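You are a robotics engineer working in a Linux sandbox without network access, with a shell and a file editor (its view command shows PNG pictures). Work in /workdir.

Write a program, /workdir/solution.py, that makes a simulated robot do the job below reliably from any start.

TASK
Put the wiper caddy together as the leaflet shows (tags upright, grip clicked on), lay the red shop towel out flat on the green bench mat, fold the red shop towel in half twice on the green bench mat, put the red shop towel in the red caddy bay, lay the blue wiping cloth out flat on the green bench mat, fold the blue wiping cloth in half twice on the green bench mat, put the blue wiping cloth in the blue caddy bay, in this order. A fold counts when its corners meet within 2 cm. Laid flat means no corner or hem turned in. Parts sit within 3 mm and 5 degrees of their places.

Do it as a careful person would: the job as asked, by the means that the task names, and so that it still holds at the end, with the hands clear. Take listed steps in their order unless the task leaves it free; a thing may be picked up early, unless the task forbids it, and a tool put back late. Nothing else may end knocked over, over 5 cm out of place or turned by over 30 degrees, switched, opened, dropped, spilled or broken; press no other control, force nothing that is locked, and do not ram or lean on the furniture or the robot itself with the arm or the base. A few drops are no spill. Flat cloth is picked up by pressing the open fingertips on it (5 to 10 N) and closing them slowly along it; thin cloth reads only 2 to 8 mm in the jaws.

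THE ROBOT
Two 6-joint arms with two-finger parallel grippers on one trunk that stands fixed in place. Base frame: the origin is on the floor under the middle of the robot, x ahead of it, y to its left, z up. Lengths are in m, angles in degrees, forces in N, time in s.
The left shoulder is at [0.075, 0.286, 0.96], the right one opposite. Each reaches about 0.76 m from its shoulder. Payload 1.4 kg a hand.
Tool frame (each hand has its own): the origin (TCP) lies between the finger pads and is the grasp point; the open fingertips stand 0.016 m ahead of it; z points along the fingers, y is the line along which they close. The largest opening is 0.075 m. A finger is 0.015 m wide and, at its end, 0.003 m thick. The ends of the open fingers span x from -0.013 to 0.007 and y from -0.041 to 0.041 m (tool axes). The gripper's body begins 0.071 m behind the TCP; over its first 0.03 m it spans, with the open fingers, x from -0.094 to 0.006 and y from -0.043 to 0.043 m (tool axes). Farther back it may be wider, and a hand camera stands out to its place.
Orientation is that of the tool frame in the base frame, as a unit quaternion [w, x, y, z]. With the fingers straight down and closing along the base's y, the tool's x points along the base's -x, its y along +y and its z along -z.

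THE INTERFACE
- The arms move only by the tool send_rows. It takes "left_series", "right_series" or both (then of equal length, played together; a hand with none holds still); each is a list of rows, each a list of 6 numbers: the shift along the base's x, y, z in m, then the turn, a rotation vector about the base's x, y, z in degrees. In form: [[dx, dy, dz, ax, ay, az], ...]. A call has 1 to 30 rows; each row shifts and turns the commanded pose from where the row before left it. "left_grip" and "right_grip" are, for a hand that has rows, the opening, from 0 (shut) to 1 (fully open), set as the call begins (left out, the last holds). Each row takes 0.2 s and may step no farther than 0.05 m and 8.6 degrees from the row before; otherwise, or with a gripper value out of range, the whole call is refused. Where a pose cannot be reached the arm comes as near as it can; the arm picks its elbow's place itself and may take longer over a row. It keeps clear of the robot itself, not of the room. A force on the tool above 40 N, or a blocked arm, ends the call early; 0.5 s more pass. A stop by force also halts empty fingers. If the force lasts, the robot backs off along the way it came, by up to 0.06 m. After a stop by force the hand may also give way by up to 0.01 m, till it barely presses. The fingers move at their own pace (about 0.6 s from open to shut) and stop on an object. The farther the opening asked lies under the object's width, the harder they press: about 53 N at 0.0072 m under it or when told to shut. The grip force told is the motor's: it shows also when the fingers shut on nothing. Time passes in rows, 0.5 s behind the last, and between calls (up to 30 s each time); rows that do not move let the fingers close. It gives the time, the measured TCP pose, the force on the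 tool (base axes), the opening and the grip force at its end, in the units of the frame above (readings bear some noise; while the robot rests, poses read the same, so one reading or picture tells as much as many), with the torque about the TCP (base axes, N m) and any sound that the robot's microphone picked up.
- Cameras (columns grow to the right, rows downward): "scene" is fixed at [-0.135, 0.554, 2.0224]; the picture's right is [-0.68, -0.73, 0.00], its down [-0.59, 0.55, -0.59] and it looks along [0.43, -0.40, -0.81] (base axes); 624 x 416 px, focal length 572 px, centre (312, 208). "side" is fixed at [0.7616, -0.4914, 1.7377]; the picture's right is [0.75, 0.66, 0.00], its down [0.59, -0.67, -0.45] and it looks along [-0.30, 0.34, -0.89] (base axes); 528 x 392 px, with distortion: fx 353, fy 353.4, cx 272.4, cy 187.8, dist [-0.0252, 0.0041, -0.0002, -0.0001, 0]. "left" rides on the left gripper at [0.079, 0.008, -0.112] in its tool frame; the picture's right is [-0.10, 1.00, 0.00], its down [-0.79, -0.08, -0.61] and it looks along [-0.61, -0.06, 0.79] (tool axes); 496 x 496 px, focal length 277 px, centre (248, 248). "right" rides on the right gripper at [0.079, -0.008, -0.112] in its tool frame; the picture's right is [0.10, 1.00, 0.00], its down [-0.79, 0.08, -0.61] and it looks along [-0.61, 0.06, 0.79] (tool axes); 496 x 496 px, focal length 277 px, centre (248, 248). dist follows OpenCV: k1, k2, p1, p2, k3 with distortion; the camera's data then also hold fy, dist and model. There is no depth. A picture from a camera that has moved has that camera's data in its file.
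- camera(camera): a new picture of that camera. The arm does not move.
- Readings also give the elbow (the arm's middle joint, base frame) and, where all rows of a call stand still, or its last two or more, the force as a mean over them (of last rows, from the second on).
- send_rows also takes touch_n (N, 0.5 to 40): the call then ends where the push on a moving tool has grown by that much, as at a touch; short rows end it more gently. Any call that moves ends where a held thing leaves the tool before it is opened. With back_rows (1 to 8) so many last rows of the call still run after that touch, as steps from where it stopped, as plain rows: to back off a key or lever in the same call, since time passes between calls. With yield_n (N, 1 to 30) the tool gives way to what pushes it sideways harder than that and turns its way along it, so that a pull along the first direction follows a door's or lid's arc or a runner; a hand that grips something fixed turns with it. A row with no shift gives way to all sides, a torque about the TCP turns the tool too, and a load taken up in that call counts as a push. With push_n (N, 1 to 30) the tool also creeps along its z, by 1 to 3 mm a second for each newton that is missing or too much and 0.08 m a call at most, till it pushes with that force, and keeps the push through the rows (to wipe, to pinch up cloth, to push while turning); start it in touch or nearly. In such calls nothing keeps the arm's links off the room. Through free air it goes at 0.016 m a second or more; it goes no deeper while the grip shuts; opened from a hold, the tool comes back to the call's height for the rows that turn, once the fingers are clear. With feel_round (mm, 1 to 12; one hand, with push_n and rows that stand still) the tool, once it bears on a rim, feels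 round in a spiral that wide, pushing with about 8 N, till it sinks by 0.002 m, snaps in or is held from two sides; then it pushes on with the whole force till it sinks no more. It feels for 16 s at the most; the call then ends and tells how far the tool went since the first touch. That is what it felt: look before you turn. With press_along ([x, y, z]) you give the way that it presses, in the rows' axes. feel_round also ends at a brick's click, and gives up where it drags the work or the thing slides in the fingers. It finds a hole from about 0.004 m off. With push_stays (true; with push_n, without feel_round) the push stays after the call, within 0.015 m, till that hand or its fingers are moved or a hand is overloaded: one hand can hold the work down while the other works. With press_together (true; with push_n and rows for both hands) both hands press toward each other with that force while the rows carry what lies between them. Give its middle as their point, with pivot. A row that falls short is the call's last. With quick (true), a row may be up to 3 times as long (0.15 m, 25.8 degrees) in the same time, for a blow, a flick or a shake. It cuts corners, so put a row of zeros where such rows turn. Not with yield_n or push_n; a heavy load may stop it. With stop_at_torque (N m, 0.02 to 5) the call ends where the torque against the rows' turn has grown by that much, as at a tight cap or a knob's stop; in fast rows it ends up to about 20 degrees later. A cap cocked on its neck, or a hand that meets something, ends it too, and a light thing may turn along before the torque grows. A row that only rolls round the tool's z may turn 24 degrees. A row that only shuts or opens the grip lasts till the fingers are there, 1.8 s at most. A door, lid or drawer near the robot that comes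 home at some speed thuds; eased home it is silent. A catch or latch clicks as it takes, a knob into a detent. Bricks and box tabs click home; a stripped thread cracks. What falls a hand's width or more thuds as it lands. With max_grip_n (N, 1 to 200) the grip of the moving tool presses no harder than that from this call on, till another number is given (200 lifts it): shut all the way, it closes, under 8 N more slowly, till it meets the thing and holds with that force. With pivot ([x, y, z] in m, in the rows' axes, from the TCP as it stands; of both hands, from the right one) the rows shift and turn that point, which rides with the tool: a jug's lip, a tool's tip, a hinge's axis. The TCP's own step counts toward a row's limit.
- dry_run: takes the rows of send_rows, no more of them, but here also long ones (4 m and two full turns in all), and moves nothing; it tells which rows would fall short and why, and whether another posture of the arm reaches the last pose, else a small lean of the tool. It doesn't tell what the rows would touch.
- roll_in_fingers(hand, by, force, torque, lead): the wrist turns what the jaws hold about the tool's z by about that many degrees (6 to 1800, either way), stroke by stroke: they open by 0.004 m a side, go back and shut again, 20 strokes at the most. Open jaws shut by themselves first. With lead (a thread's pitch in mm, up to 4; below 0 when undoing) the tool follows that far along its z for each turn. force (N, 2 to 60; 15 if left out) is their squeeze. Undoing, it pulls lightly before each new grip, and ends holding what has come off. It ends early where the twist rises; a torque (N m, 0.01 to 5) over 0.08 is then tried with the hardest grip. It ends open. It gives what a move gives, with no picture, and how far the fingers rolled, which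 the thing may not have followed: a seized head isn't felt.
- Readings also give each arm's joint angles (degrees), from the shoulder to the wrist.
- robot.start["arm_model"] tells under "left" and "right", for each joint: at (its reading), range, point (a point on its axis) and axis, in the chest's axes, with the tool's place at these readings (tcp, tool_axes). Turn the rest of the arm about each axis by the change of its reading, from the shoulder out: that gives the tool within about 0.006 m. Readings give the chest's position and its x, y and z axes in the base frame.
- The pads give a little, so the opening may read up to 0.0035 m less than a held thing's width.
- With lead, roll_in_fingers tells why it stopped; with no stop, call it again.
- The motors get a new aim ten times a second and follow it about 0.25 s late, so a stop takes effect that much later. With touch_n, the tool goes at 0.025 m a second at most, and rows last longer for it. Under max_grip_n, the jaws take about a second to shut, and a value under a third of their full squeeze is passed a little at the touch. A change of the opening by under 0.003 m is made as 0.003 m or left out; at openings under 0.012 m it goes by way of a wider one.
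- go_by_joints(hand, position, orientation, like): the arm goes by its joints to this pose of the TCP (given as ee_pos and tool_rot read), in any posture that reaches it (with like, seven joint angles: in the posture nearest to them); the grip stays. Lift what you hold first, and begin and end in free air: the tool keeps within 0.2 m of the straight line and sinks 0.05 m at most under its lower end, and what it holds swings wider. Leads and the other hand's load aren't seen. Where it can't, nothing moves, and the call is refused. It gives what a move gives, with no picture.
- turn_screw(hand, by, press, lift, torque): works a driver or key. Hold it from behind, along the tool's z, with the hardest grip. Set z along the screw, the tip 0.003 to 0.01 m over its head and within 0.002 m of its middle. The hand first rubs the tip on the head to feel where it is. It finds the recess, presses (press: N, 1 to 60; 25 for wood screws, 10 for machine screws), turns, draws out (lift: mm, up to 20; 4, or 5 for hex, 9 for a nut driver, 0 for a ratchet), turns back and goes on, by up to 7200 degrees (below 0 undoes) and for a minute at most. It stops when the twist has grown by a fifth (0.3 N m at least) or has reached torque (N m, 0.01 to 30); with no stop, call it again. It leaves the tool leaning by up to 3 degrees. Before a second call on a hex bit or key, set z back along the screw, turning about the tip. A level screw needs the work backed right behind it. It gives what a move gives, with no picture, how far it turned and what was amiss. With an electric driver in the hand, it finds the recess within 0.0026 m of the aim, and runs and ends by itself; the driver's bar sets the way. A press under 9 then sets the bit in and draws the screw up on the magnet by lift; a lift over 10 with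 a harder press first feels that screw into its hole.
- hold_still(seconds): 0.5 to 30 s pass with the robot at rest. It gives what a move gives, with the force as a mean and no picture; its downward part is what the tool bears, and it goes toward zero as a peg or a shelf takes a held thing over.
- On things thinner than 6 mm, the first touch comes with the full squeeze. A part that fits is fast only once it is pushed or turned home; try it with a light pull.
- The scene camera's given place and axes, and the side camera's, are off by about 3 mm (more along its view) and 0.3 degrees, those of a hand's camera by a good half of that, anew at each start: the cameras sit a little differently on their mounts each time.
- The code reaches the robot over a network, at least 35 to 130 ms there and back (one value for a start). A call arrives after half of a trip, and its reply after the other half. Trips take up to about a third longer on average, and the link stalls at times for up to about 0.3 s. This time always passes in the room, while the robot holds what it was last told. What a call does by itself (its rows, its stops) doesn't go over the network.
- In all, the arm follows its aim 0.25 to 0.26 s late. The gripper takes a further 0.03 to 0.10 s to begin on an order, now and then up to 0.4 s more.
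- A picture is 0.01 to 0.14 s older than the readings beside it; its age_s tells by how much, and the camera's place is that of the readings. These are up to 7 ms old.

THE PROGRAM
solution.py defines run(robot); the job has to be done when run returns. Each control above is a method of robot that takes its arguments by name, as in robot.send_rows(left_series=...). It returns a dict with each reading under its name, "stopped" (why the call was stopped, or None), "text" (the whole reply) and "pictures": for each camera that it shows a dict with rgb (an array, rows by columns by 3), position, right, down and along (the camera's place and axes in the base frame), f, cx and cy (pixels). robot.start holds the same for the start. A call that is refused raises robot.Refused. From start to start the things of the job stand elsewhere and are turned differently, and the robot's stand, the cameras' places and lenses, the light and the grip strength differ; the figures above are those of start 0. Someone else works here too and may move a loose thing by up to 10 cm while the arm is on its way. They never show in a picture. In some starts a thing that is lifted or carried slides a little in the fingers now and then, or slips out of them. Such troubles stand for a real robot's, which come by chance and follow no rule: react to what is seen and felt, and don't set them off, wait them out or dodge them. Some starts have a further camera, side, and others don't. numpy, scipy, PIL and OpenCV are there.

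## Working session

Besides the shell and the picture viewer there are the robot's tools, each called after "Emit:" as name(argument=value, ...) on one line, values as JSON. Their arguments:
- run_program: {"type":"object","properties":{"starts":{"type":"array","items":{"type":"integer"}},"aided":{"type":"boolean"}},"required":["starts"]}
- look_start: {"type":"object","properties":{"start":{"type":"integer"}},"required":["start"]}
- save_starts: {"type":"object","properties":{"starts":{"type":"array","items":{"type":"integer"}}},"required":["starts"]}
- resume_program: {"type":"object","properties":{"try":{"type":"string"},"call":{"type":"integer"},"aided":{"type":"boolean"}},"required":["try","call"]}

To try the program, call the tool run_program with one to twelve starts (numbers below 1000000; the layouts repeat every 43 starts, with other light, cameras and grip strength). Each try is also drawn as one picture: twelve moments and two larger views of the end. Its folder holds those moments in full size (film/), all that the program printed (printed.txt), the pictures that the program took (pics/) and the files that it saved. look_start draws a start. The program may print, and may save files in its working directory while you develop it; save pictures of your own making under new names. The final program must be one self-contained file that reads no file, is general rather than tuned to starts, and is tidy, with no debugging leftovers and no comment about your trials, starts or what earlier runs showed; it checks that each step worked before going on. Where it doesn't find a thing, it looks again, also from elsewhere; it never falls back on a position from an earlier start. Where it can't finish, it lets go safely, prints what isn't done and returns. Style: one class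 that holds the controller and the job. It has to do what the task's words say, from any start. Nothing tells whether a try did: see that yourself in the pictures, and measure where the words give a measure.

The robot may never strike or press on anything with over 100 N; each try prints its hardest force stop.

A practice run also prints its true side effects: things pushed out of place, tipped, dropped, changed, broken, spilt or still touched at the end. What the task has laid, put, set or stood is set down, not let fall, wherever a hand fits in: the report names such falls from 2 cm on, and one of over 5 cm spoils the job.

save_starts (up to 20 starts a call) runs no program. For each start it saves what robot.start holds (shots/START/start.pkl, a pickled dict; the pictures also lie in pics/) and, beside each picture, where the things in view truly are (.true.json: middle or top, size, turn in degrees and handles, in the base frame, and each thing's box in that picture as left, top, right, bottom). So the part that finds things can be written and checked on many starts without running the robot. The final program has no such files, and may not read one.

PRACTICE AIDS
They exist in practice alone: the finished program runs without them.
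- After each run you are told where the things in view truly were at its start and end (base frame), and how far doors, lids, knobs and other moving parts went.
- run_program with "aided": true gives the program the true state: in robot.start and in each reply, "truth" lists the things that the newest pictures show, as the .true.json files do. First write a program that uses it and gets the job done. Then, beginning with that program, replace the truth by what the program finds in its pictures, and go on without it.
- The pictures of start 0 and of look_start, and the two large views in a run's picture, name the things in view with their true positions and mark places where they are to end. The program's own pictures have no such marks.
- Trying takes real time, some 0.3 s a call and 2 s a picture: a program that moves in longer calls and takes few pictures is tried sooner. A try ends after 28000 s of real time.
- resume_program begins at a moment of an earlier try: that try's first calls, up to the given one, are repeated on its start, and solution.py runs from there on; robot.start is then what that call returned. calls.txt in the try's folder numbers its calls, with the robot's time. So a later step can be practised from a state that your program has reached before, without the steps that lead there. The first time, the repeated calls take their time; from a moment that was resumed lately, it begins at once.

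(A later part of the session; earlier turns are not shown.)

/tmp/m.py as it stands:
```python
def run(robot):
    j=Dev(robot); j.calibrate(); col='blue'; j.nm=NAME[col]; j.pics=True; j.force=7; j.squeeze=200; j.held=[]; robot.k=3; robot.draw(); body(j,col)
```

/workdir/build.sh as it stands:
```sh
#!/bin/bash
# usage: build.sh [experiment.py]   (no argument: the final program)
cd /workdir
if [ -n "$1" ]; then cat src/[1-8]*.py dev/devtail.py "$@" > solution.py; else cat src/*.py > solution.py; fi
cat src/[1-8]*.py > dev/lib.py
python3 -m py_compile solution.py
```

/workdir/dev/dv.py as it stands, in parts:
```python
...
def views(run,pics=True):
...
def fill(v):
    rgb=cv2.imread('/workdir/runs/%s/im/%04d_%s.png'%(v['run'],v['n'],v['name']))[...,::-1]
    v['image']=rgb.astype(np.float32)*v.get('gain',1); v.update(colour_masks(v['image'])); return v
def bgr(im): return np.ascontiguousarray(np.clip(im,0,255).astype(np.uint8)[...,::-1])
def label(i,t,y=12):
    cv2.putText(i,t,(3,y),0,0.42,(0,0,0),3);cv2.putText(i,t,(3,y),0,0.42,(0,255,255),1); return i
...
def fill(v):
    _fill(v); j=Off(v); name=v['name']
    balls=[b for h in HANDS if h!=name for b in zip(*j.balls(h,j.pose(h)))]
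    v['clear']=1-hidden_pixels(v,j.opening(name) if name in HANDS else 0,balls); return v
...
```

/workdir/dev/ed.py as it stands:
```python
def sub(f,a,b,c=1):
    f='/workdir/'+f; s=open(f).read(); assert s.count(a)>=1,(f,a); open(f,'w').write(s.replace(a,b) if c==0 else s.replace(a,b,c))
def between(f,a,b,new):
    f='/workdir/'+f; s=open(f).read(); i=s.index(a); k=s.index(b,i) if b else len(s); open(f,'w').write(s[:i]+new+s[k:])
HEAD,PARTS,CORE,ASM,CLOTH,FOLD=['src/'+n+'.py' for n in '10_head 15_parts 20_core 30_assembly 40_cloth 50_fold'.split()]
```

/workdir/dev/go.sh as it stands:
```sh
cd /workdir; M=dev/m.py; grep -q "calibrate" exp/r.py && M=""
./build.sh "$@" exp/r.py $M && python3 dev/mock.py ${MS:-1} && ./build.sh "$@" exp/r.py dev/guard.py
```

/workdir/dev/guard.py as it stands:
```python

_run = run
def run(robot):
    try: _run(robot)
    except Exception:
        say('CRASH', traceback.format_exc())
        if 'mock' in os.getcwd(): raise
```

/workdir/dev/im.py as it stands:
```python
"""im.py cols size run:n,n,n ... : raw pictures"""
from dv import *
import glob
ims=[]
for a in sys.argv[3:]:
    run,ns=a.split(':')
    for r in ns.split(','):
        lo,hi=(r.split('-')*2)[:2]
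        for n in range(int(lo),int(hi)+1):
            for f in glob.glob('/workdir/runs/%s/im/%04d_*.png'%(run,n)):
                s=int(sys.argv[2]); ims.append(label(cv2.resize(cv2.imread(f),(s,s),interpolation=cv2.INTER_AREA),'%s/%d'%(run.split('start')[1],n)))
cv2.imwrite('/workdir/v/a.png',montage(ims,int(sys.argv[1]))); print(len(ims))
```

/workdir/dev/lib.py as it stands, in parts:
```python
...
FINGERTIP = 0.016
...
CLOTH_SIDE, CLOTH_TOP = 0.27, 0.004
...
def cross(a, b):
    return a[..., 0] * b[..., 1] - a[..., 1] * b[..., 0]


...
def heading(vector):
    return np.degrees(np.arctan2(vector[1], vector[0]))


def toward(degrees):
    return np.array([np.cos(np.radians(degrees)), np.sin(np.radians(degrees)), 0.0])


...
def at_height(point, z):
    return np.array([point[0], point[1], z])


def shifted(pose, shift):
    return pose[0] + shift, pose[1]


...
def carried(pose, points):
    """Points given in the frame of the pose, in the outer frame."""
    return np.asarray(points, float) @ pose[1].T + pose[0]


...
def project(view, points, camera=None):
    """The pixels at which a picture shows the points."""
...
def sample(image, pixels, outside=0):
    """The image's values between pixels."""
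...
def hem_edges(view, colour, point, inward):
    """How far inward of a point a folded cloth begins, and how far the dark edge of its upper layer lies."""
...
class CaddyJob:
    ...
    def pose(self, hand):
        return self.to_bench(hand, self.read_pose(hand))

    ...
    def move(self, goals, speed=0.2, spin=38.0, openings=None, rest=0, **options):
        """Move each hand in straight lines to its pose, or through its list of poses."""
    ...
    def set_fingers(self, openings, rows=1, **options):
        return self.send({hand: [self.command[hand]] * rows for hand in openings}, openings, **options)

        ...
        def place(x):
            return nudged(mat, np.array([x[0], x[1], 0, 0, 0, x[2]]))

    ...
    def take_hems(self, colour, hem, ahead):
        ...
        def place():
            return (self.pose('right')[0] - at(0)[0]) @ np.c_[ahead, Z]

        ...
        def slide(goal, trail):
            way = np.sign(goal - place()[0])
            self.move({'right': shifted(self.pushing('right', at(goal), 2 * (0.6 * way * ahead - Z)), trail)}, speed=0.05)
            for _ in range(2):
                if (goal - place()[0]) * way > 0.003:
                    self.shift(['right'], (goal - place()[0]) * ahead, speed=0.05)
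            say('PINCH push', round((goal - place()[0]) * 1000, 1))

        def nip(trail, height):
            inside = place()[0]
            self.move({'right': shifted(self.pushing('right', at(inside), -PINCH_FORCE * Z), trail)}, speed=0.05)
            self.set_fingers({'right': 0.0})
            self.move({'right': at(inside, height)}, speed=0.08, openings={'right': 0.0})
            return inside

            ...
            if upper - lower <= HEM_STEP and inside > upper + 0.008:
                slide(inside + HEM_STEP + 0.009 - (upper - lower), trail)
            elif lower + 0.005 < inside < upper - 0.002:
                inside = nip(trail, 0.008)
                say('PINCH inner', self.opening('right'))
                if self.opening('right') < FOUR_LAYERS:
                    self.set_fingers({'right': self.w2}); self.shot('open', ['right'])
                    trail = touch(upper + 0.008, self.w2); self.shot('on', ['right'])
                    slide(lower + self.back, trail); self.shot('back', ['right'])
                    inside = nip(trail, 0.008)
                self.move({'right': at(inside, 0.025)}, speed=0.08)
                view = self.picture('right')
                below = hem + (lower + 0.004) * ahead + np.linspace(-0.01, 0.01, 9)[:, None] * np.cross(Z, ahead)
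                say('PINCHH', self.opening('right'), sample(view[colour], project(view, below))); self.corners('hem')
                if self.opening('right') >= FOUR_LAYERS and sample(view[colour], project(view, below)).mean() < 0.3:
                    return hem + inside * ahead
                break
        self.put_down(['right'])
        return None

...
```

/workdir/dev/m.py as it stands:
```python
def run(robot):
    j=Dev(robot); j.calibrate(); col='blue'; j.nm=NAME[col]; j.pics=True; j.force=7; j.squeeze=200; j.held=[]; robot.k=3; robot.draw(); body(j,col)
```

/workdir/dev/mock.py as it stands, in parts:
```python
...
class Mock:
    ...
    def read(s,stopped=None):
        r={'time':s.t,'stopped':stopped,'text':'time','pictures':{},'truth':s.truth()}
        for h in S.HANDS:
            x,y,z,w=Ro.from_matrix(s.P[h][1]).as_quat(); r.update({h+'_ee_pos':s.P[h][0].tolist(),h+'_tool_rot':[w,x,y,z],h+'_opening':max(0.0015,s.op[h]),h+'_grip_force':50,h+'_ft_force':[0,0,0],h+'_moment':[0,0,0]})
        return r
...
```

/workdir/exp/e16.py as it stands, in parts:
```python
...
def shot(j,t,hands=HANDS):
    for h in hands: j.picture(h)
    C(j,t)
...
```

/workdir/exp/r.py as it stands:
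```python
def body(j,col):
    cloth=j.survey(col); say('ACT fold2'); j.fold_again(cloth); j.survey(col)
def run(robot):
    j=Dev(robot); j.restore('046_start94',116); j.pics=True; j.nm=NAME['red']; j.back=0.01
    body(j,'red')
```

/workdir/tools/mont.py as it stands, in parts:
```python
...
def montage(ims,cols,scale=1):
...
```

Emit:
resume_program(try="046_start94", call=116, aided=true)

```text
start 94: the program ran to its end; ended at 244 s after 38 calls; force stops 0; side effects: none; picture: runs/051_start94/film.png
truly, at the start (base frame, m): divider middle [0.316, -0.516, 0.788], turned 8.0 degrees; red tag middle [0.477, -0.509, 0.781], turned 0.0 degrees; blue tag middle [0.571, -0.541, 0.781], turned 6.0 degrees; carry grip middle [0.58, -0.158, 0.753], turned 60.0 degrees; red shop towel middle [0.347, 0.328, 0.757], its own corners [[0.381, 0.34, 0.742], [0.442, 0.296, 0.762], [0.252, 0.266, 0.741], [0.276, 0.393, 0.742]], 28% lying open; green bench mat top [0.375, -0.05, 0.742], turned -90.0 degrees; red caddy bay top [0.318, -0.355, 0.744], turned -90.0 degrees; blue wiping cloth middle [0.556, 0.261, 0.759], its own corners [[0.481, 0.242, 0.741], [0.541, 0.163, 0.741], [0.58, 0.223, 0.791], [0.52, 0.379, 0.741]], 25% lying open; blue caddy bay top [0.512, -0.355, 0.744], turned -90.0 degrees; wiper caddy middle [0.415, -0.351, 0.765], turned -90.0 degrees; divider stand middle [0.316, -0.516, 0.753], turned 8.0 degrees; first tag stand middle [0.477, -0.509, 0.753], turned 0.0 degrees
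truly, at the end (base frame, m): divider middle [0.316, -0.516, 0.788], turned 8.0 degrees; red tag middle [0.477, -0.509, 0.781], turned 0.0 degrees; blue tag middle [0.571, -0.541, 0.781], turned 6.0 degrees; carry grip middle [0.58, -0.158, 0.753], turned 60.0 degrees; red shop towel middle [0.384, -0.039, 0.748], its own corners [[0.323, -0.161, 0.743], [0.312, 0.076, 0.746], [0.304, 0.059, 0.752], [0.316, -0.146, 0.744]], 45% lying open; green bench mat top [0.375, -0.05, 0.742], turned -90.0 degrees; red caddy bay top [0.318, -0.355, 0.744], turned -90.0 degrees; blue wiping cloth middle [0.556, 0.261, 0.759], its own corners [[0.481, 0.242, 0.741], [0.541, 0.163, 0.741], [0.58, 0.223, 0.791], [0.52, 0.379, 0.741]], 25% lying open; blue caddy bay top [0.512, -0.355, 0.744], turned -90.0 degrees; wiper caddy middle [0.415, -0.351, 0.765], turned -90.0 degrees
```

```bash
cd /workdir; d=$(ls -d runs/* | tail -1); echo $d; grep -E "PINCH|HANG|TOP|CRASH" $d/dev.txt | cut -c1-220
```

```text
runs/051_start94
TOP 119 red 0.0379 0.51 [[138, 276, 133, 274], [2, 5, 3, 1], 4] t=206
HANG top [[-40, -128, 5], [-48, 151, 6], [-45, 148, 14], [-40, -125, 6]] [  3.   9. 273. 276. 276. 279.]
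PINCH edges [-2.5 -3.  -3. ] [-2.5 -3.  -3. ] [0.03 0.06 0.01]
PINCH edges [-4.5 -5.  -5. ] [-4.5 -1.5 -5. ] [0.01 0.1  0.04]
PINCH probe 18.1 0.5 -5.0 1.8 0.1 13.0
PINCH push 0.8
PINCH edges [-2.5 -3.  -3.5] [14.  13.5 13.5] [0.22 0.14 0.16]
PINCH probe 14.5 16.5 -3.0 0.5 0.1 11.4
PINCH edges [-3.  -3.  -3.5] [13.5 13.5 13.5] [0.17 0.21 0.19]
PINCH probe 7.2 16.5 -3.0 0.8 -0.1 4.4
PINCH inner 0.0025
HANG open [[-50, -114, 3], [-60, 132, 6], [-57, 130, 12], [-47, -107, 5]] [  7.   8. 237. 239. 244. 246.]
HANG on [[-50, -114, 3], [-60, 132, 6], [-57, 130, 12], [-47, -107, 5]] [  7.   8. 237. 239. 244. 246.]
PINCH push -0.6
HANG back [[-50, -114, 3], [-60, 132, 5], [-57, 132, 12], [-48, -113, 5]] [  3.   8. 245. 245. 246. 246.]
PINCHH 0.0034 [0 0 0 0 0 0 0 0 0]
HANG hem [[-50, -113, 3], [-63, 126, 6], [-71, 109, 12], [-60, -93, 3]] [ 20.  22. 202. 219. 223. 239.]
TOP 154 red 0.0343 0.45 [[138, 236, 138, 259], [11, 3, 0, 10], 10] t=244
HANG top [[-52, -111, 3], [-63, 126, 6], [-71, 109, 12], [-59, -96, 4]] [ 17.  20. 206. 221. 222. 237.]
```

```bash
cd /workdir; cat runs/051_start94/dev.txt | cut -c1-200 | grep -v edges; cat dev/t35.py; ls runs/051_start94/pics | grep png | tr '\n' ' '
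```

```text
117 survey 1r 1s t=206 | l [-128.7, 129.1, 329.2] e[1.4, -0.8, -0.9] F[0.3, 0.2, -0.1] op 0.0/40 | r [-130.2, -130.1, 328.8] e[-0.3, -0.1, -1.1] F[-0.2, 0.1, 0.0] op 0.0/40  
118 look left support 209 innov [-0.1  0.3  0. ] [ 0.05 -0.05  0.06] caddy [  39.9 -305. ] 0.10
119 look right support 182 innov [ 0.1 -0.4  0.1] [-0.02  0.09 -0.06] caddy [  40.2 -305.2] 0.05
TOP 119 red 0.0379 0.51 [[138, 276, 133, 274], [2, 5, 3, 1], 4] t=206
HANG top [[-40, -128, 5], [-48, 151, 6], [-45, 148, 14], [-40, -125, 6]] [  3.   9. 273. 276. 276. 279.]
### MARK seen call 119 real 4 sim 206.4
ACT fold2
120 park 10r 3s t=210 | l [-110.0, 491.0, 250.4] e[2.3, -1.8, 0.4] F[2.4, 1.5, 1.1] op 0.0/40  
121 hover 10r 3s t=212 | r [-42.0, 14.3, 38.2] e[0.1, 2.1, 2.6] F[-0.6, 0.2, 1.1] op 41.8/0 {'max_grip_n': 200} 
123 touch 3r 1s t=214 | r [-38.2, 13.3, 33.8] e[-0.7, 0.2, 0.4] F[-1.6, -0.8, 0.2] op 41.8/0  
124 press 4r 5s t=215 | r [-36.6, 13.8, 23.3] e[4.8, 6.4, 8.0] F[-0.5, 1.2, 5.3] op 41.8/0  
PINCH probe 18.1 0.5 -5.0 1.8 0.1 13.0
126 slide 3r 7s t=217 | r [-18.4, 13.5, 23.3] e[-5.7, 2.2, 4.5] F[-0.9, 1.2, 3.3] op 41.8/0  
PINCH push 0.8
127 touch 5r 4s t=218 | r [-39.5, 10.8, 35.1] e[-1.9, -0.4, 1.8] F[-0.6, 0.0, 0.1] op 41.8/0  
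128 press 4r 4s t=220 | r [-38.1, 11.6, 21.9] e[3.3, 3.4, 7.9] F[-1.8, -2.4, 3.4] op 41.8/0  
PINCH probe 14.5 16.5 -3.0 0.5 0.1 11.4
130 touch 4r 4s t=221 | r [-47.3, 11.4, 34.7] e[-1.9, -0.4, 1.4] F[-2.2, -1.1, 1.8] op 41.8/0  
131 press 4r 4s t=222 | r [-45.5, 12.9, 22.2] e[3.1, 4.9, 7.7] F[-1.2, 0.2, 3.4] op 41.8/0  
PINCH probe 7.2 16.5 -3.0 0.8 -0.1 4.4
133 nip 2r 4s t=224 | r [-46.1, 12.8, 21.6] e[11.9, 13.1, 17.2] F[-1.0, -0.5, 9.0] op 41.8/0  
134 nip 1r 13s t=226 | r [-45.4, 12.8, 21.7] e[12.6, 13.1, 17.3] F[-0.8, -0.2, 8.6] op 2.5/54  
135 nip 2r 5s t=227 | r [-47.2, 11.8, 27.4] e[-1.7, 0.1, -1.9] F[0.0, 0.0, 0.2] op 2.5/54  
PINCH inner 0.0025
136 take_hems 1r 4s t=228 | r [-47.5, 11.8, 28.3] e[-1.9, 0.1, -1.0] F[0.0, 0.5, -0.5] op 35.6/0  
HANG open [[-50, -114, 3], [-60, 132, 6], [-57, 130, 12], [-47, -107, 5]] [  7.   8. 237. 239. 244. 246.]
138 touch 3r 4s t=229 | r [-30.2, 13.1, 36.4] e[-1.3, -0.2, 2.8] F[1.5, 1.1, 0.6] op 35.6/0  
139 press 5r 5s t=231 | r [-28.5, 14.5, 22.7] e[3.8, 6.3, 10.1] F[-1.4, 0.6, 4.2] op 35.5/0  
HANG on [[-50, -114, 3], [-60, 132, 6], [-57, 130, 12], [-47, -107, 5]] [  7.   8. 237. 239. 244. 246.]
141 slide 3r 6s t=232 | r [-33.0, 14.9, 23.0] e[20.4, 10.0, 11.4] F[2.2, 0.8, 6.0] op 35.6/0  
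142 slide 1r 3s t=233 | r [-42.2, 14.2, 23.3] e[20.9, 9.5, 11.7] F[2.6, 0.2, 4.5] op 35.6/0  
PINCH push -0.6
HANG back [[-50, -114, 3], [-60, 132, 5], [-57, 132, 12], [-48, -113, 5]] [  3.   8. 245. 245. 246. 246.]
144 nip 2r 4s t=234 | r [-40.6, 13.2, 22.5] e[15.7, 12.9, 19.5] F[-0.4, -0.6, 8.6] op 35.5/0  
145 nip 1r 7s t=236 | r [-40.5, 13.7, 22.4] e[16.0, 13.2, 19.4] F[0.0, -0.4, 9.1] op 3.4/48  
146 nip 3r 6s t=237 | r [-42.4, 12.1, 27.4] e[-0.3, 0.1, -2.0] F[0.2, 0.6, -0.5] op 3.4/48  
147 take_hems 2r 4s t=238 | r [-43.8, 11.4, 43.8] e[-1.7, -0.4, -2.6] F[-0.1, 0.5, -0.4] op 3.4/48  
PINCHH 0.0034 [0 0 0 0 0 0 0 0 0]
HANG hem [[-50, -113, 3], [-63, 126, 6], [-71, 109, 12], [-60, -93, 3]] [ 20.  22. 202. 219. 223. 239.]
149 put_down 2r 5s t=239 | r [-43.6, 11.9, 29.7] e[-0.1, 0.5, 2.5] F[0.0, 0.4, 0.3] op 3.4/48  
150 let_go 1r 4s t=240 | r [-43.8, 11.8, 28.5] e[-0.4, 0.5, 1.3] F[0.1, -0.2, 0.1] op 30.4/0  
151 let_go 2r 3s t=241 | r [-44.7, 11.3, 105.7] e[-0.9, -0.1, -1.3] F[-0.6, -0.9, -0.5] op 30.4/0  
152 survey 10r 3s t=244 | l [-129.5, 128.9, 330.2] e[-0.5, -1.7, 0.1] F[-1.0, 1.0, -2.0] op 0.0/40 | r [-131.5, -131.3, 328.4] e[-1.5, -1.4, -1.6] F[1.7, 0.6, -0.2] op 0.0/36  
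153 look left support 209 innov [-0.1 -0.   0.2] [-0.    0.03 -0.06] caddy [  39.9 -304.8] 0.07
154 look right support 197 innov [ 0.3 -0.5 -0.2] [ 0.01  0.02 -0.25] caddy [  40.2 -305.2] 0.04
TOP 154 red 0.0343 0.45 [[138, 236, 138, 259], [11, 3, 0, 10], 10] t=244
HANG top [[-52, -111, 3], [-63, 126, 6], [-71, 109, 12], [-59, -96, 4]] [ 17.  20. 206. 221. 222. 237.]
### MARK seen call 154 real 132 sim 243.7
from dv import *
ims=[]
for a in sys.argv[1:]:
    run,ns=a.split(':')
    for n in ns.split(','):
        im=cv2.imread('/workdir/runs/%s/im/%04d_right.png'%(run,int(n)))[140:260,170:340]
        ims.append(label(cv2.resize(im,None,fx=2.4,fy=2.4,interpolation=cv2.INTER_CUBIC),run[-2:]+'/'+n))
cv2.imwrite('/workdir/v/a.png',montage(ims,4))
145_right.png 147_left.png 148_right.png 152_right.png 155_right.png 159_right.png 162_right.png 168_right.png 171_right.png 174_right.png 180_right.png 185_left.png 186_right.png 
```

```bash
cd /workdir/dev; python3 im.py 4 400 051_start94:122-154
```

```text
10
```

View /workdir/v/a.png

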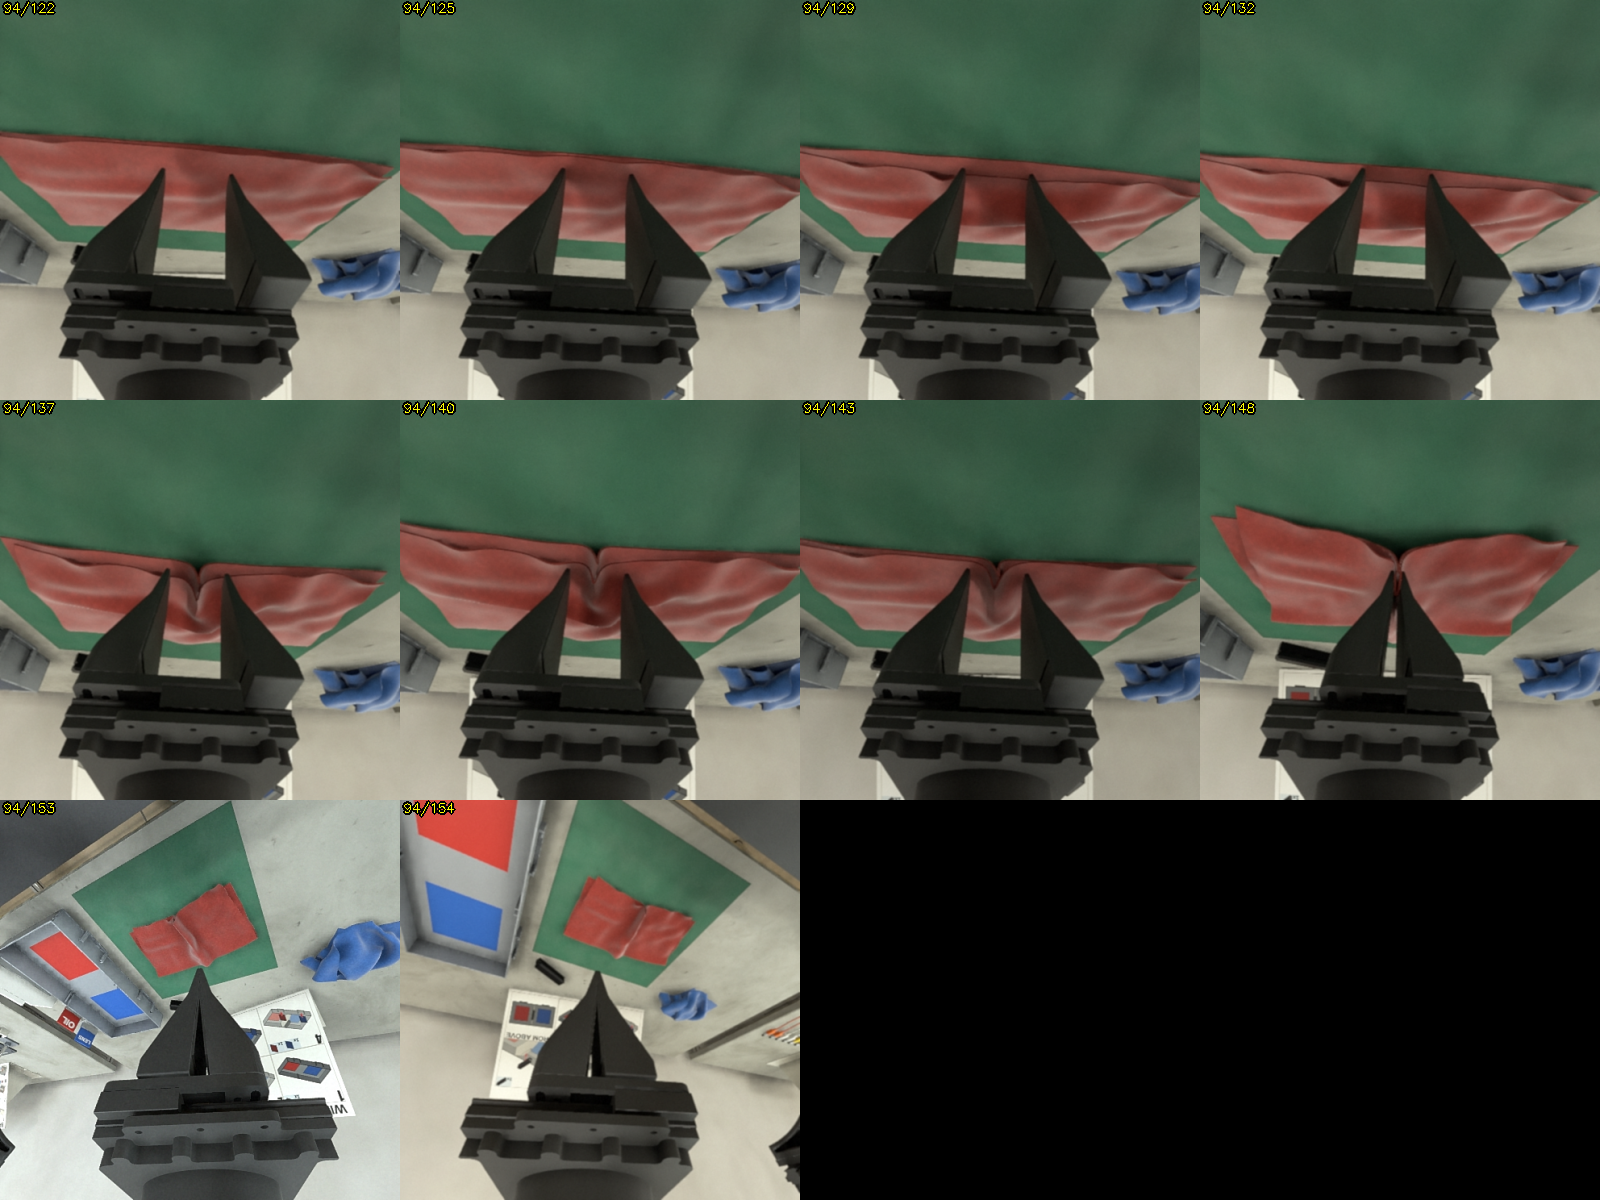

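```bash
cd /workdir; sed -n '/def take_hems/,/def fold_again/p' bak/src_050/50_fold.py; cd dev; python3 t35.py 051_start94:132,137,140,143
```

```text
    def take_hems(self, colour, hem, ahead):
        """Pinch the hems of the strip with the right hand; gives the place, or None if that failed. A pinch catches
        only the layer that the fingertips stand on, so they first push the upper hem back off the lower one."""
        def at(inside, height=0.0):
            return self.over_cloth('right', hem + inside * ahead, height, heading(ahead), 20)

        self.hover({'right': at(HEM_HOLD)}, PINCH_WIDTH)
        aim = hem_edges(self.picture('right'), colour, hem, ahead)[0] + HEM_HOLD + 0.0015
        for _ in range(9):
            if abs(aim) > 0.03:
                break
            trail = self.trail('right')
            self.press({'right': at(aim)}, 2.5)
            off = self.pose('right')[0] - at(0)[0]
            inside = off @ ahead
            lower, upper = hem_edges(self.picture('right'), colour, hem + np.clip(off[2], -0.003, 0.002) * Z, ahead)
            depth, step = inside - lower, upper - lower
            say('PINCH probe', *(np.round(np.array([depth, step, lower, off[2], off[1], aim]) * 1000, 1)))
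            if step < HEM_STEP - 0.003 and depth < step + 0.004:
                aim += step + 0.006 - depth
            elif step < HEM_STEP - 0.003:
                goal = inside + HEM_STEP + 0.001 - step
                self.move({'right': shifted(self.pushing('right', at(goal), 2 * (0.6 * ahead - Z)), trail)}, speed=0.04)
                lack = (at(goal)[0] - self.pose('right')[0]) @ ahead
                if lack > 0.0025:
                    self.shift(['right'], lack * ahead, speed=0.04)
                say('PINCH push', round(lack * 1000, 1), round((at(goal)[0] - self.pose('right')[0]) @ ahead * 1000, 1))
                aim = min(aim, lower + HEM_HOLD + 0.005)
            elif not HEM_HOLD - 0.0018 < depth < step - 0.0015:
                aim += 0.7 * (HEM_HOLD - depth)
            else:
                self.move({'right': shifted(self.pushing('right', at(inside), -PINCH_FORCE * Z), trail)}, speed=0.05)
                self.set_fingers({'right': 0.0})
                self.move({'right': at(inside, 0.025)}, speed=0.08, openings={'right': 0.0})
                view = self.picture('right')
                below = hem + (lower + 0.004) * ahead + np.linspace(-0.01, 0.01, 9)[:, None] * np.cross(Z, ahead)
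                say('PINCHH', self.opening('right'), sample(view[colour], project(view, below))); self.corners('hem')
                if self.holds_cloth(['right']) and sample(view[colour], project(view, below)).mean() < 0.3:
                    return hem + inside * ahead
                if self.holds_cloth(['right']):
                    break
            self.move({'right': [shifted(self.pose('right'), 0.01 * Z), at(aim - 0.006, 0.012)]},
                      speed=0.08, openings={'right': PINCH_WIDTH})
        self.put_down(['right'])
        return None

    def fold_again(self, cloth):
```

View /workdir/v/a.png

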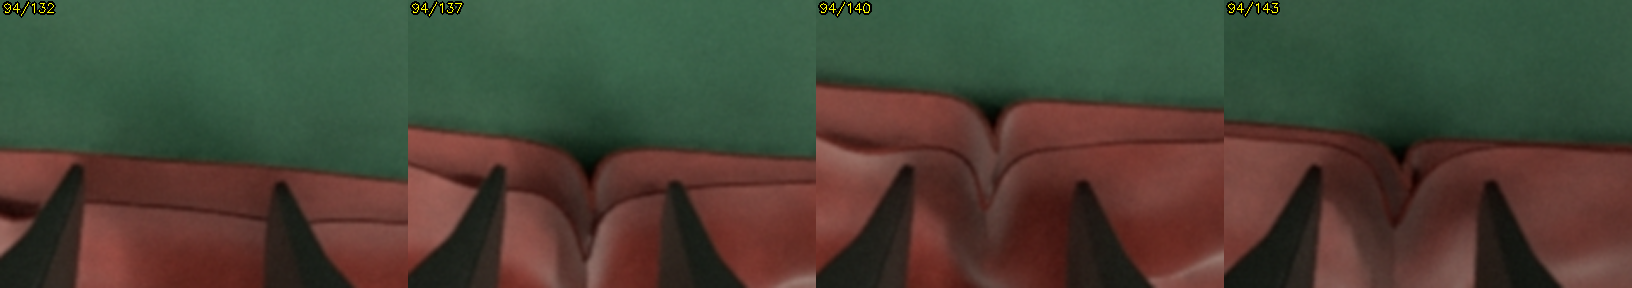

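```bash
cd /workdir; cat > /tmp/e.py <<'E'
from ed import *
sub(FOLD,"""                    slide(lower + self.back, trail); self.shot('back', ['right'])
                    inside = nip(trail, 0.008)
""","""                    slide(lower + self.back, trail); self.shot('back', ['right'])
                    inside = place()[0]
                    self.move({'right': shifted(self.pose('right'), 0.004 * Z)}, speed=0.05)
                    self.set_fingers({'right': 0.0}); self.shot('shut', ['right'])
""")
E
cd dev; PYTHONPATH=.:$PYTHONPATH python3 /tmp/e.py; cd ..; sed -i 's/j.back=0.01/j.back=0.012; j.w2=0.026/' exp/r.py; bash dev/go.sh
```

```text
ok sim 84 real 12
```

Emit:
resume_program(try="046_start94", call=116, aided=true)

```text
start 94: the program ran to its end; ended at 269 s after 47 calls; force stops 0; side effects: none; picture: runs/052_start94/film.png
truly, at the start (base frame, m): divider middle [0.316, -0.516, 0.788], turned 8.0 degrees; red tag middle [0.477, -0.509, 0.781], turned 0.0 degrees; blue tag middle [0.571, -0.541, 0.781], turned 6.0 degrees; carry grip middle [0.58, -0.158, 0.753], turned 60.0 degrees; red shop towel middle [0.347, 0.328, 0.757], its own corners [[0.381, 0.34, 0.742], [0.442, 0.296, 0.762], [0.252, 0.266, 0.741], [0.276, 0.393, 0.742]], 28% lying open; green bench mat top [0.375, -0.05, 0.742], turned -90.0 degrees; red caddy bay top [0.318, -0.355, 0.744], turned -90.0 degrees; blue wiping cloth middle [0.556, 0.261, 0.759], its own corners [[0.481, 0.242, 0.741], [0.541, 0.163, 0.741], [0.58, 0.223, 0.791], [0.52, 0.379, 0.741]], 25% lying open; blue caddy bay top [0.512, -0.355, 0.744], turned -90.0 degrees; wiper caddy middle [0.415, -0.351, 0.765], turned -90.0 degrees; divider stand middle [0.316, -0.516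, 0.753], turned 8.0 degrees; first tag stand middle [0.477, -0.509, 0.753], turned 0.0 degrees
truly, at the end (base frame, m): divider middle [0.316, -0.516, 0.788], turned 8.0 degrees; red tag middle [0.477, -0.509, 0.781], turned 0.0 degrees; blue tag middle [0.571, -0.541, 0.781], turned 6.0 degrees; carry grip middle [0.58, -0.158, 0.753], turned 60.0 degrees; red shop towel middle [0.399, 0.028, 0.747], its own corners [[0.337, 0.101, 0.745], [0.337, 0.101, 0.753], [0.342, 0.092, 0.758], [0.341, 0.095, 0.743]], 26% lying open; green bench mat top [0.375, -0.05, 0.742], turned -90.0 degrees; red caddy bay top [0.318, -0.355, 0.744], turned -90.0 degrees; blue wiping cloth middle [0.556, 0.261, 0.759], its own corners [[0.481, 0.242, 0.741], [0.541, 0.163, 0.741], [0.58, 0.223, 0.791], [0.52, 0.379, 0.741]], 25% lying open; blue caddy bay top [0.512, -0.355, 0.744], turned -90.0 degrees; wiper caddy middle [0.415, -0.351, 0.765], turned -90.0 degrees
```

```bash
cd /workdir; d=$(ls -d runs/* | tail -1); echo $d; grep -E "PINCH|HANG|TOP|CRASH" $d/dev.txt | grep -v edges | cut -c1-220; cd dev; python3 im.py 4 400 $(basename $d):132-190
```

```text
runs/052_start94
TOP 119 red 0.0379 0.51 [[138, 276, 133, 274], [1, 5, 3, 2], 4] t=206
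HANG top [[-40, -128, 5], [-48, 151, 6], [-45, 148, 14], [-40, -125, 6]] [  3.   9. 273. 276. 276. 279.]
PINCH probe 19.5 3.0 -5.0 1.9 0.5 13.5
PINCH push 0.6
PINCH probe 18.6 0.0 -4.0 1.1 0.8 13.5
PINCH push -1.4
PINCH probe 10.2 25.5 1.0 0.8 0.4 11.2
PINCH inner 0.0025
HANG open [[-51, -111, 4], [-54, 131, 5], [-50, 130, 15], [-46, -96, 5]] [ 11.  16. 226. 227. 241. 242.]
HANG on [[-51, -111, 4], [-54, 131, 5], [-49, 130, 15], [-47, -96, 5]] [ 11.  16. 226. 227. 241. 242.]
PINCH push -2.7
HANG back [[-51, -112, 3], [-54, 131, 5], [-49, 131, 15], [-49, -105, 5]] [  8.  11. 236. 236. 243. 243.]
HANG shut [[-51, -112, 3], [-55, 131, 5], [-51, 134, 12], [-49, -105, 5]] [  8.   9. 236. 239. 243. 246.]
PINCHH 0.0063 [0 0 0 0 0 0 0 0 0]
HANG hem [[-51, -112, 3], [-55, 131, 4], [-54, 131, 12], [-49, -105, 5]] [  8.   8. 236. 236. 243. 243.]
PINCHS 0.0031 [ 47. -27.   0. -10.] [  0. -10.   0.   1.] [ -2. -11.   0.   2.]
HANG spine [[-45, -108, 4], [-55, 131, 5], [-49, 127, 12], [-42, -100, 6]] [  9.  10. 227. 231. 235. 239.]
HANG up2 [[-47, 188, 12], [-42, 206, 16], [-37, 218, 27], [-37, 169, 17]] [17. 19. 22. 35. 37. 50.]
PINCH down [array([ 6., -6.,  0.,  0.]), array([ 52., -24.,   0., -10.])] 0.017546372386217257 0.05422114962994519
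TOP 163 red 0.0184 0.26 [[136, 136, 137, 129], [5, 3, 4, 1], 4] t=269
HANG top [[-38, 151, 5], [-38, 151, 13], [-33, 142, 18], [-34, 145, 3]] [ 7.  8. 11. 12. 15. 17.]
10
```

```bash
cd /workdir; grep -E "edges" runs/052_start94/dev.txt; ls runs/052_start94/im | tr '\n' ' '; cd dev; python3 t35.py 052_start94:125,129,133,138,141,144,147,149 2>&1 | tail -1
```

```text
PINCH edges [-2.5 -2.5 -3. ] [-2.5 -2.5 -3. ] [0.04 0.05 0.01]
PINCH edges [-5.  -5.  -5.5] [-2.  -2.  -1.5] [0.1  0.11 0.09]
PINCH edges [-3.5 -4.  -4. ] [12. -4. -4.] [0.12 0.07 0.06]
PINCH edges [0.  1.  1.5] [26.  26.5 27.5] [0.13 0.13 0.18]
0000_right.png 0118_left.png 0119_right.png 0122_right.png 0125_right.png 0129_right.png 0134_right.png 0139_right.png 0142_right.png 0145_right.png 0148_right.png 0150_right.png 0155_left.png 0157_right.png 0162_left.png 0163_right.png TypeError: 'NoneType' object is not subscriptable
```

```bash
cd /workdir/dev; python3 t35.py 052_start94:125,129,134,139,142,145,148,150
```

```text
(no output)
```

View /workdir/v/a.png

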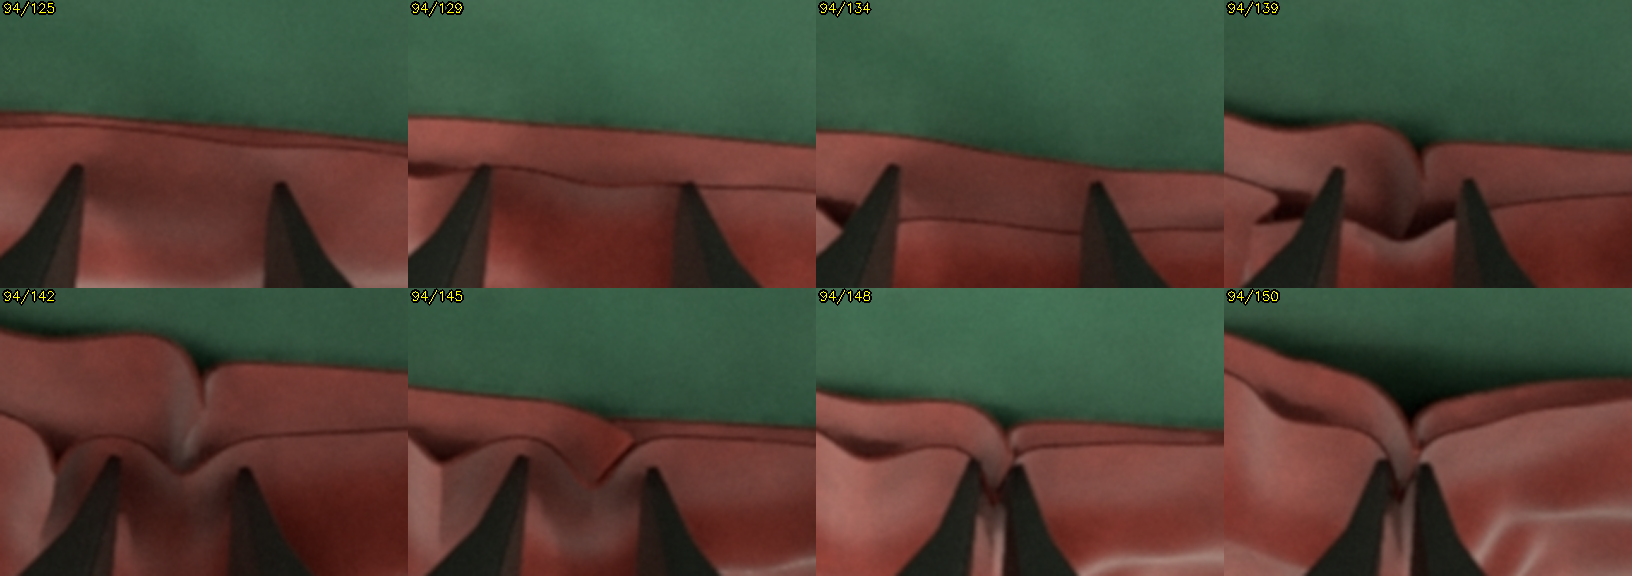

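```bash
cd /workdir/dev; cat dv.py | head -60; cat acts.py; cat sel.py
```

```text
import sys,pickle,cv2,numpy as np
sys.path.insert(0,'/workdir/dev'); sys.path.insert(0,'/workdir/tools')
from lib import *
from mont import montage
from logbot import load
np.set_printoptions(precision=4,suppress=True,linewidth=200)
def views(run,pics=True):
    out={}
    with open('/workdir/runs/%s/views.pkl'%run,'rb') as f:
        while True:
            try: v=pickle.load(f)
            except Exception: break
            out[v['n']]=v
    for v in out.values(): v['run']=run; v['gain']=next((u['gain'] for u in out.values() if u['name']==v['name'] and u.get('gain') is not None),1)
    if pics:
        for v in out.values(): fill(v)
    return out
def fill(v):
    rgb=cv2.imread('/workdir/runs/%s/im/%04d_%s.png'%(v['run'],v['n'],v['name']))[...,::-1]
    v['image']=rgb.astype(np.float32)*v.get('gain',1); v.update(colour_masks(v['image'])); return v
def bgr(im): return np.ascontiguousarray(np.clip(im,0,255).astype(np.uint8)[...,::-1])
def label(i,t,y=12):
    cv2.putText(i,t,(3,y),0,0.42,(0,0,0),3);cv2.putText(i,t,(3,y),0,0.42,(0,255,255),1); return i
class Off(CaddyJob):
    def __init__(s,v):
        s.bench=v['bench']; s.caddy=v['caddy']; s.v=v
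        s.play={h:np.zeros(6) for h in HANDS}; s.error={h:np.zeros(len(ERROR_SPREAD)) for h in HANDS}
    def pose(s,h): return s.v['hands'][h][0]
    def opening(s,h): return s.v['hands'][h][1]
_fill=fill
def fill(v):
    _fill(v); j=Off(v); name=v['name']
    balls=[b for h in HANDS if h!=name for b in zip(*j.balls(h,j.pose(h)))]
    v['clear']=1-hidden_pixels(v,j.opening(name) if name in HANDS else 0,balls); return v
def true(v,name,key='centre'): return np.array(v['truth'][name][key])-np.array(v['truth']['green bench mat']['top'])+MAT_TOP*Z
NAME = {'red': 'red shop towel', 'blue': 'blue wiping cloth'}
"""acts.py run : one line per start with actions and results"""
import sys,glob,re
for d in sorted(glob.glob('/workdir/runs/%s_start*'%sys.argv[1]),key=lambda d:int(d.split('start')[1])):
    o=[]
    for l in open(d+'/dev.txt'):
        w=l.split()
        if l.startswith('TOP') and len(w)>4: o.append('%s/%s'%(w[1],w[4].lstrip('0')))
        elif l.startswith('ACT'): o.append('['+' '.join(w[1:]).replace('0.0','').replace('1.0','').replace('stretch','S').replace('lay ','L')+']')
        elif w and w[0] in ('CRASH','ASTRAY'): o.append(w[0])
        elif 'STOP' in l: o.append('!'+w[1])
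    print(d.split('start')[1]+':',''.join(o))
"""sel.py step cols run:start:n,n ... : chosen rectified surveys"""
from tops import *
ims=[]
for a in sys.argv[3:]:
    r,s,ns=a.split(':'); run='%s_start%s'%(r,s); V=views(run,False); C=dict(allp('/workdir/runs/%s/cloths.pkl'%run)); P=dict(allp('/workdir/runs/%s/plans.pkl'%run))
    want=[]
    for q in ns.split(','):
        lo,hi=(q.split('-')*2)[:2]; want+=[n for n in C if int(lo)<=n<=int(hi)]
    for n in want:
        c=C[n]; m=c['middle'] if c['area']<0.03 else np.zeros(2); h=0.1 if c['area']<0.03 else 0.18
        im,px=topview([V[k] for k in c['ns']],m-h,m+h-1e-6,float(sys.argv[1])*h/0.18); nm=NAME[c['colour']]; im=np.clip(im*1.2,0,255).astype(np.uint8)
        if nm in V[n]['truth']:
            for p in true(V[n],nm,'own_corners'): cv2.circle(im,px(p),2,(0,255,255) if p[2]>0.0045 else (0,0,0),-1)
        for h,pose in P.get(n,{}).items(): cv2.line(im,px(carried(pose,[0,0.016,0.016])),px(carried(pose,[0,-0.016,0.016])),(0,255,0),1)
        ims.append(label(im,'%s/%d %.2f'%(s,n,V[n]['truth'].get(nm,{}).get('lies_open',0))))
cv2.imwrite('/workdir/v/a.png',montage(ims,int(sys.argv[2])))
```

```bash
cd /workdir; cat > /tmp/e.py <<'E'
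from ed import *
between(HEAD,"def hem_edges(",None,'''def hem_edges(view, colour, point, inward):
    """How far inward of a point a folded cloth begins, and how far the dark edge of its upper layer lies."""
    reach = np.arange(-0.03, 0.045, 0.0005)
    lines = point + reach[:, None] * inward + np.linspace(-0.013, 0.013, 27)[:, None, None] * np.cross(Z, inward)
    cloth, light = (sample(image.astype(np.float32), project(view, lines)).reshape(9, 3, -1).mean(1)
                    for image in (view[colour], np.log(view['image'].max(2) + 10)))
    lower = reach[(cloth > 0.5).argmax(1)]
    dark = cv2.morphologyEx(light, cv2.MORPH_BLACKHAT, np.ones((1, 9))) * (reach > lower[:, None] + 0.003)
    for line in (1, 2, 3, 4):
        dark[line] += maximum_filter1d(dark[line - 1], 5)
        dark[8 - line] += maximum_filter1d(dark[9 - line], 5)
    say('PINCH edges', (lower * 1000).round(1), dark[4].max().round(2))
    return np.median(lower), reach[dark[4].argmax()] if dark[4].max() > 0.55 else np.median(lower)

''')
E
cd dev; PYTHONPATH=.:$PYTHONPATH python3 /tmp/e.py; cd ..; ./build.sh exp/r.py dev/guard.py; cd dev; cat > t42.py <<'E'
from dv import *
import glob,lib,re
out=[]
def say(*a): out.append(a)
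lib.say=say
ims=[]
for d in sorted(glob.glob('/workdir/runs/05[012]_start*')):
    run=d.split('/')[-1]; L=open(d+'/dev.txt').read().split('\n'); V=None; col='red'
    for i,l in enumerate(L):
        if l.startswith('TOP'): col=l.split()[2]
        if l.startswith('PINCH probe'):
            n=int(next(x for x in L[i::-1] if re.match(r'\d+ ',x)).split()[0])+1
            V=V or views(run,False); v=fill(V[n]); p=v['hands']['right'][0]; tip=at_height(carried(p,FINGERTIP*Z),CLOTH_TOP); inw=toward(heading(p[1][:,1])-90)
            lo,up=hem_edges(v,col,tip,inw); s=out[-1][2]
            g=tip+np.arange(-0.025,0.02,0.0005)[:,None,None]*inw+np.arange(-0.02,0.02,0.0005)[None,:,None]*np.cross(Z,inw)
            im=bgr(sample(v['image'],project(v,g))*1.3)
            for r,c in ((lo,(0,255,0)),(up,(0,255,255))):
                y=int(round((r+0.025)/0.0005)); cv2.line(im,(37,y),(43,y),c,1)
            ims.append(label(im,'%.2f'%s,86))
print(len(ims)); cv2.imwrite('/workdir/v/a.png',montage(ims[:108],18))
E
python3 t42.py
```

```text
122
```

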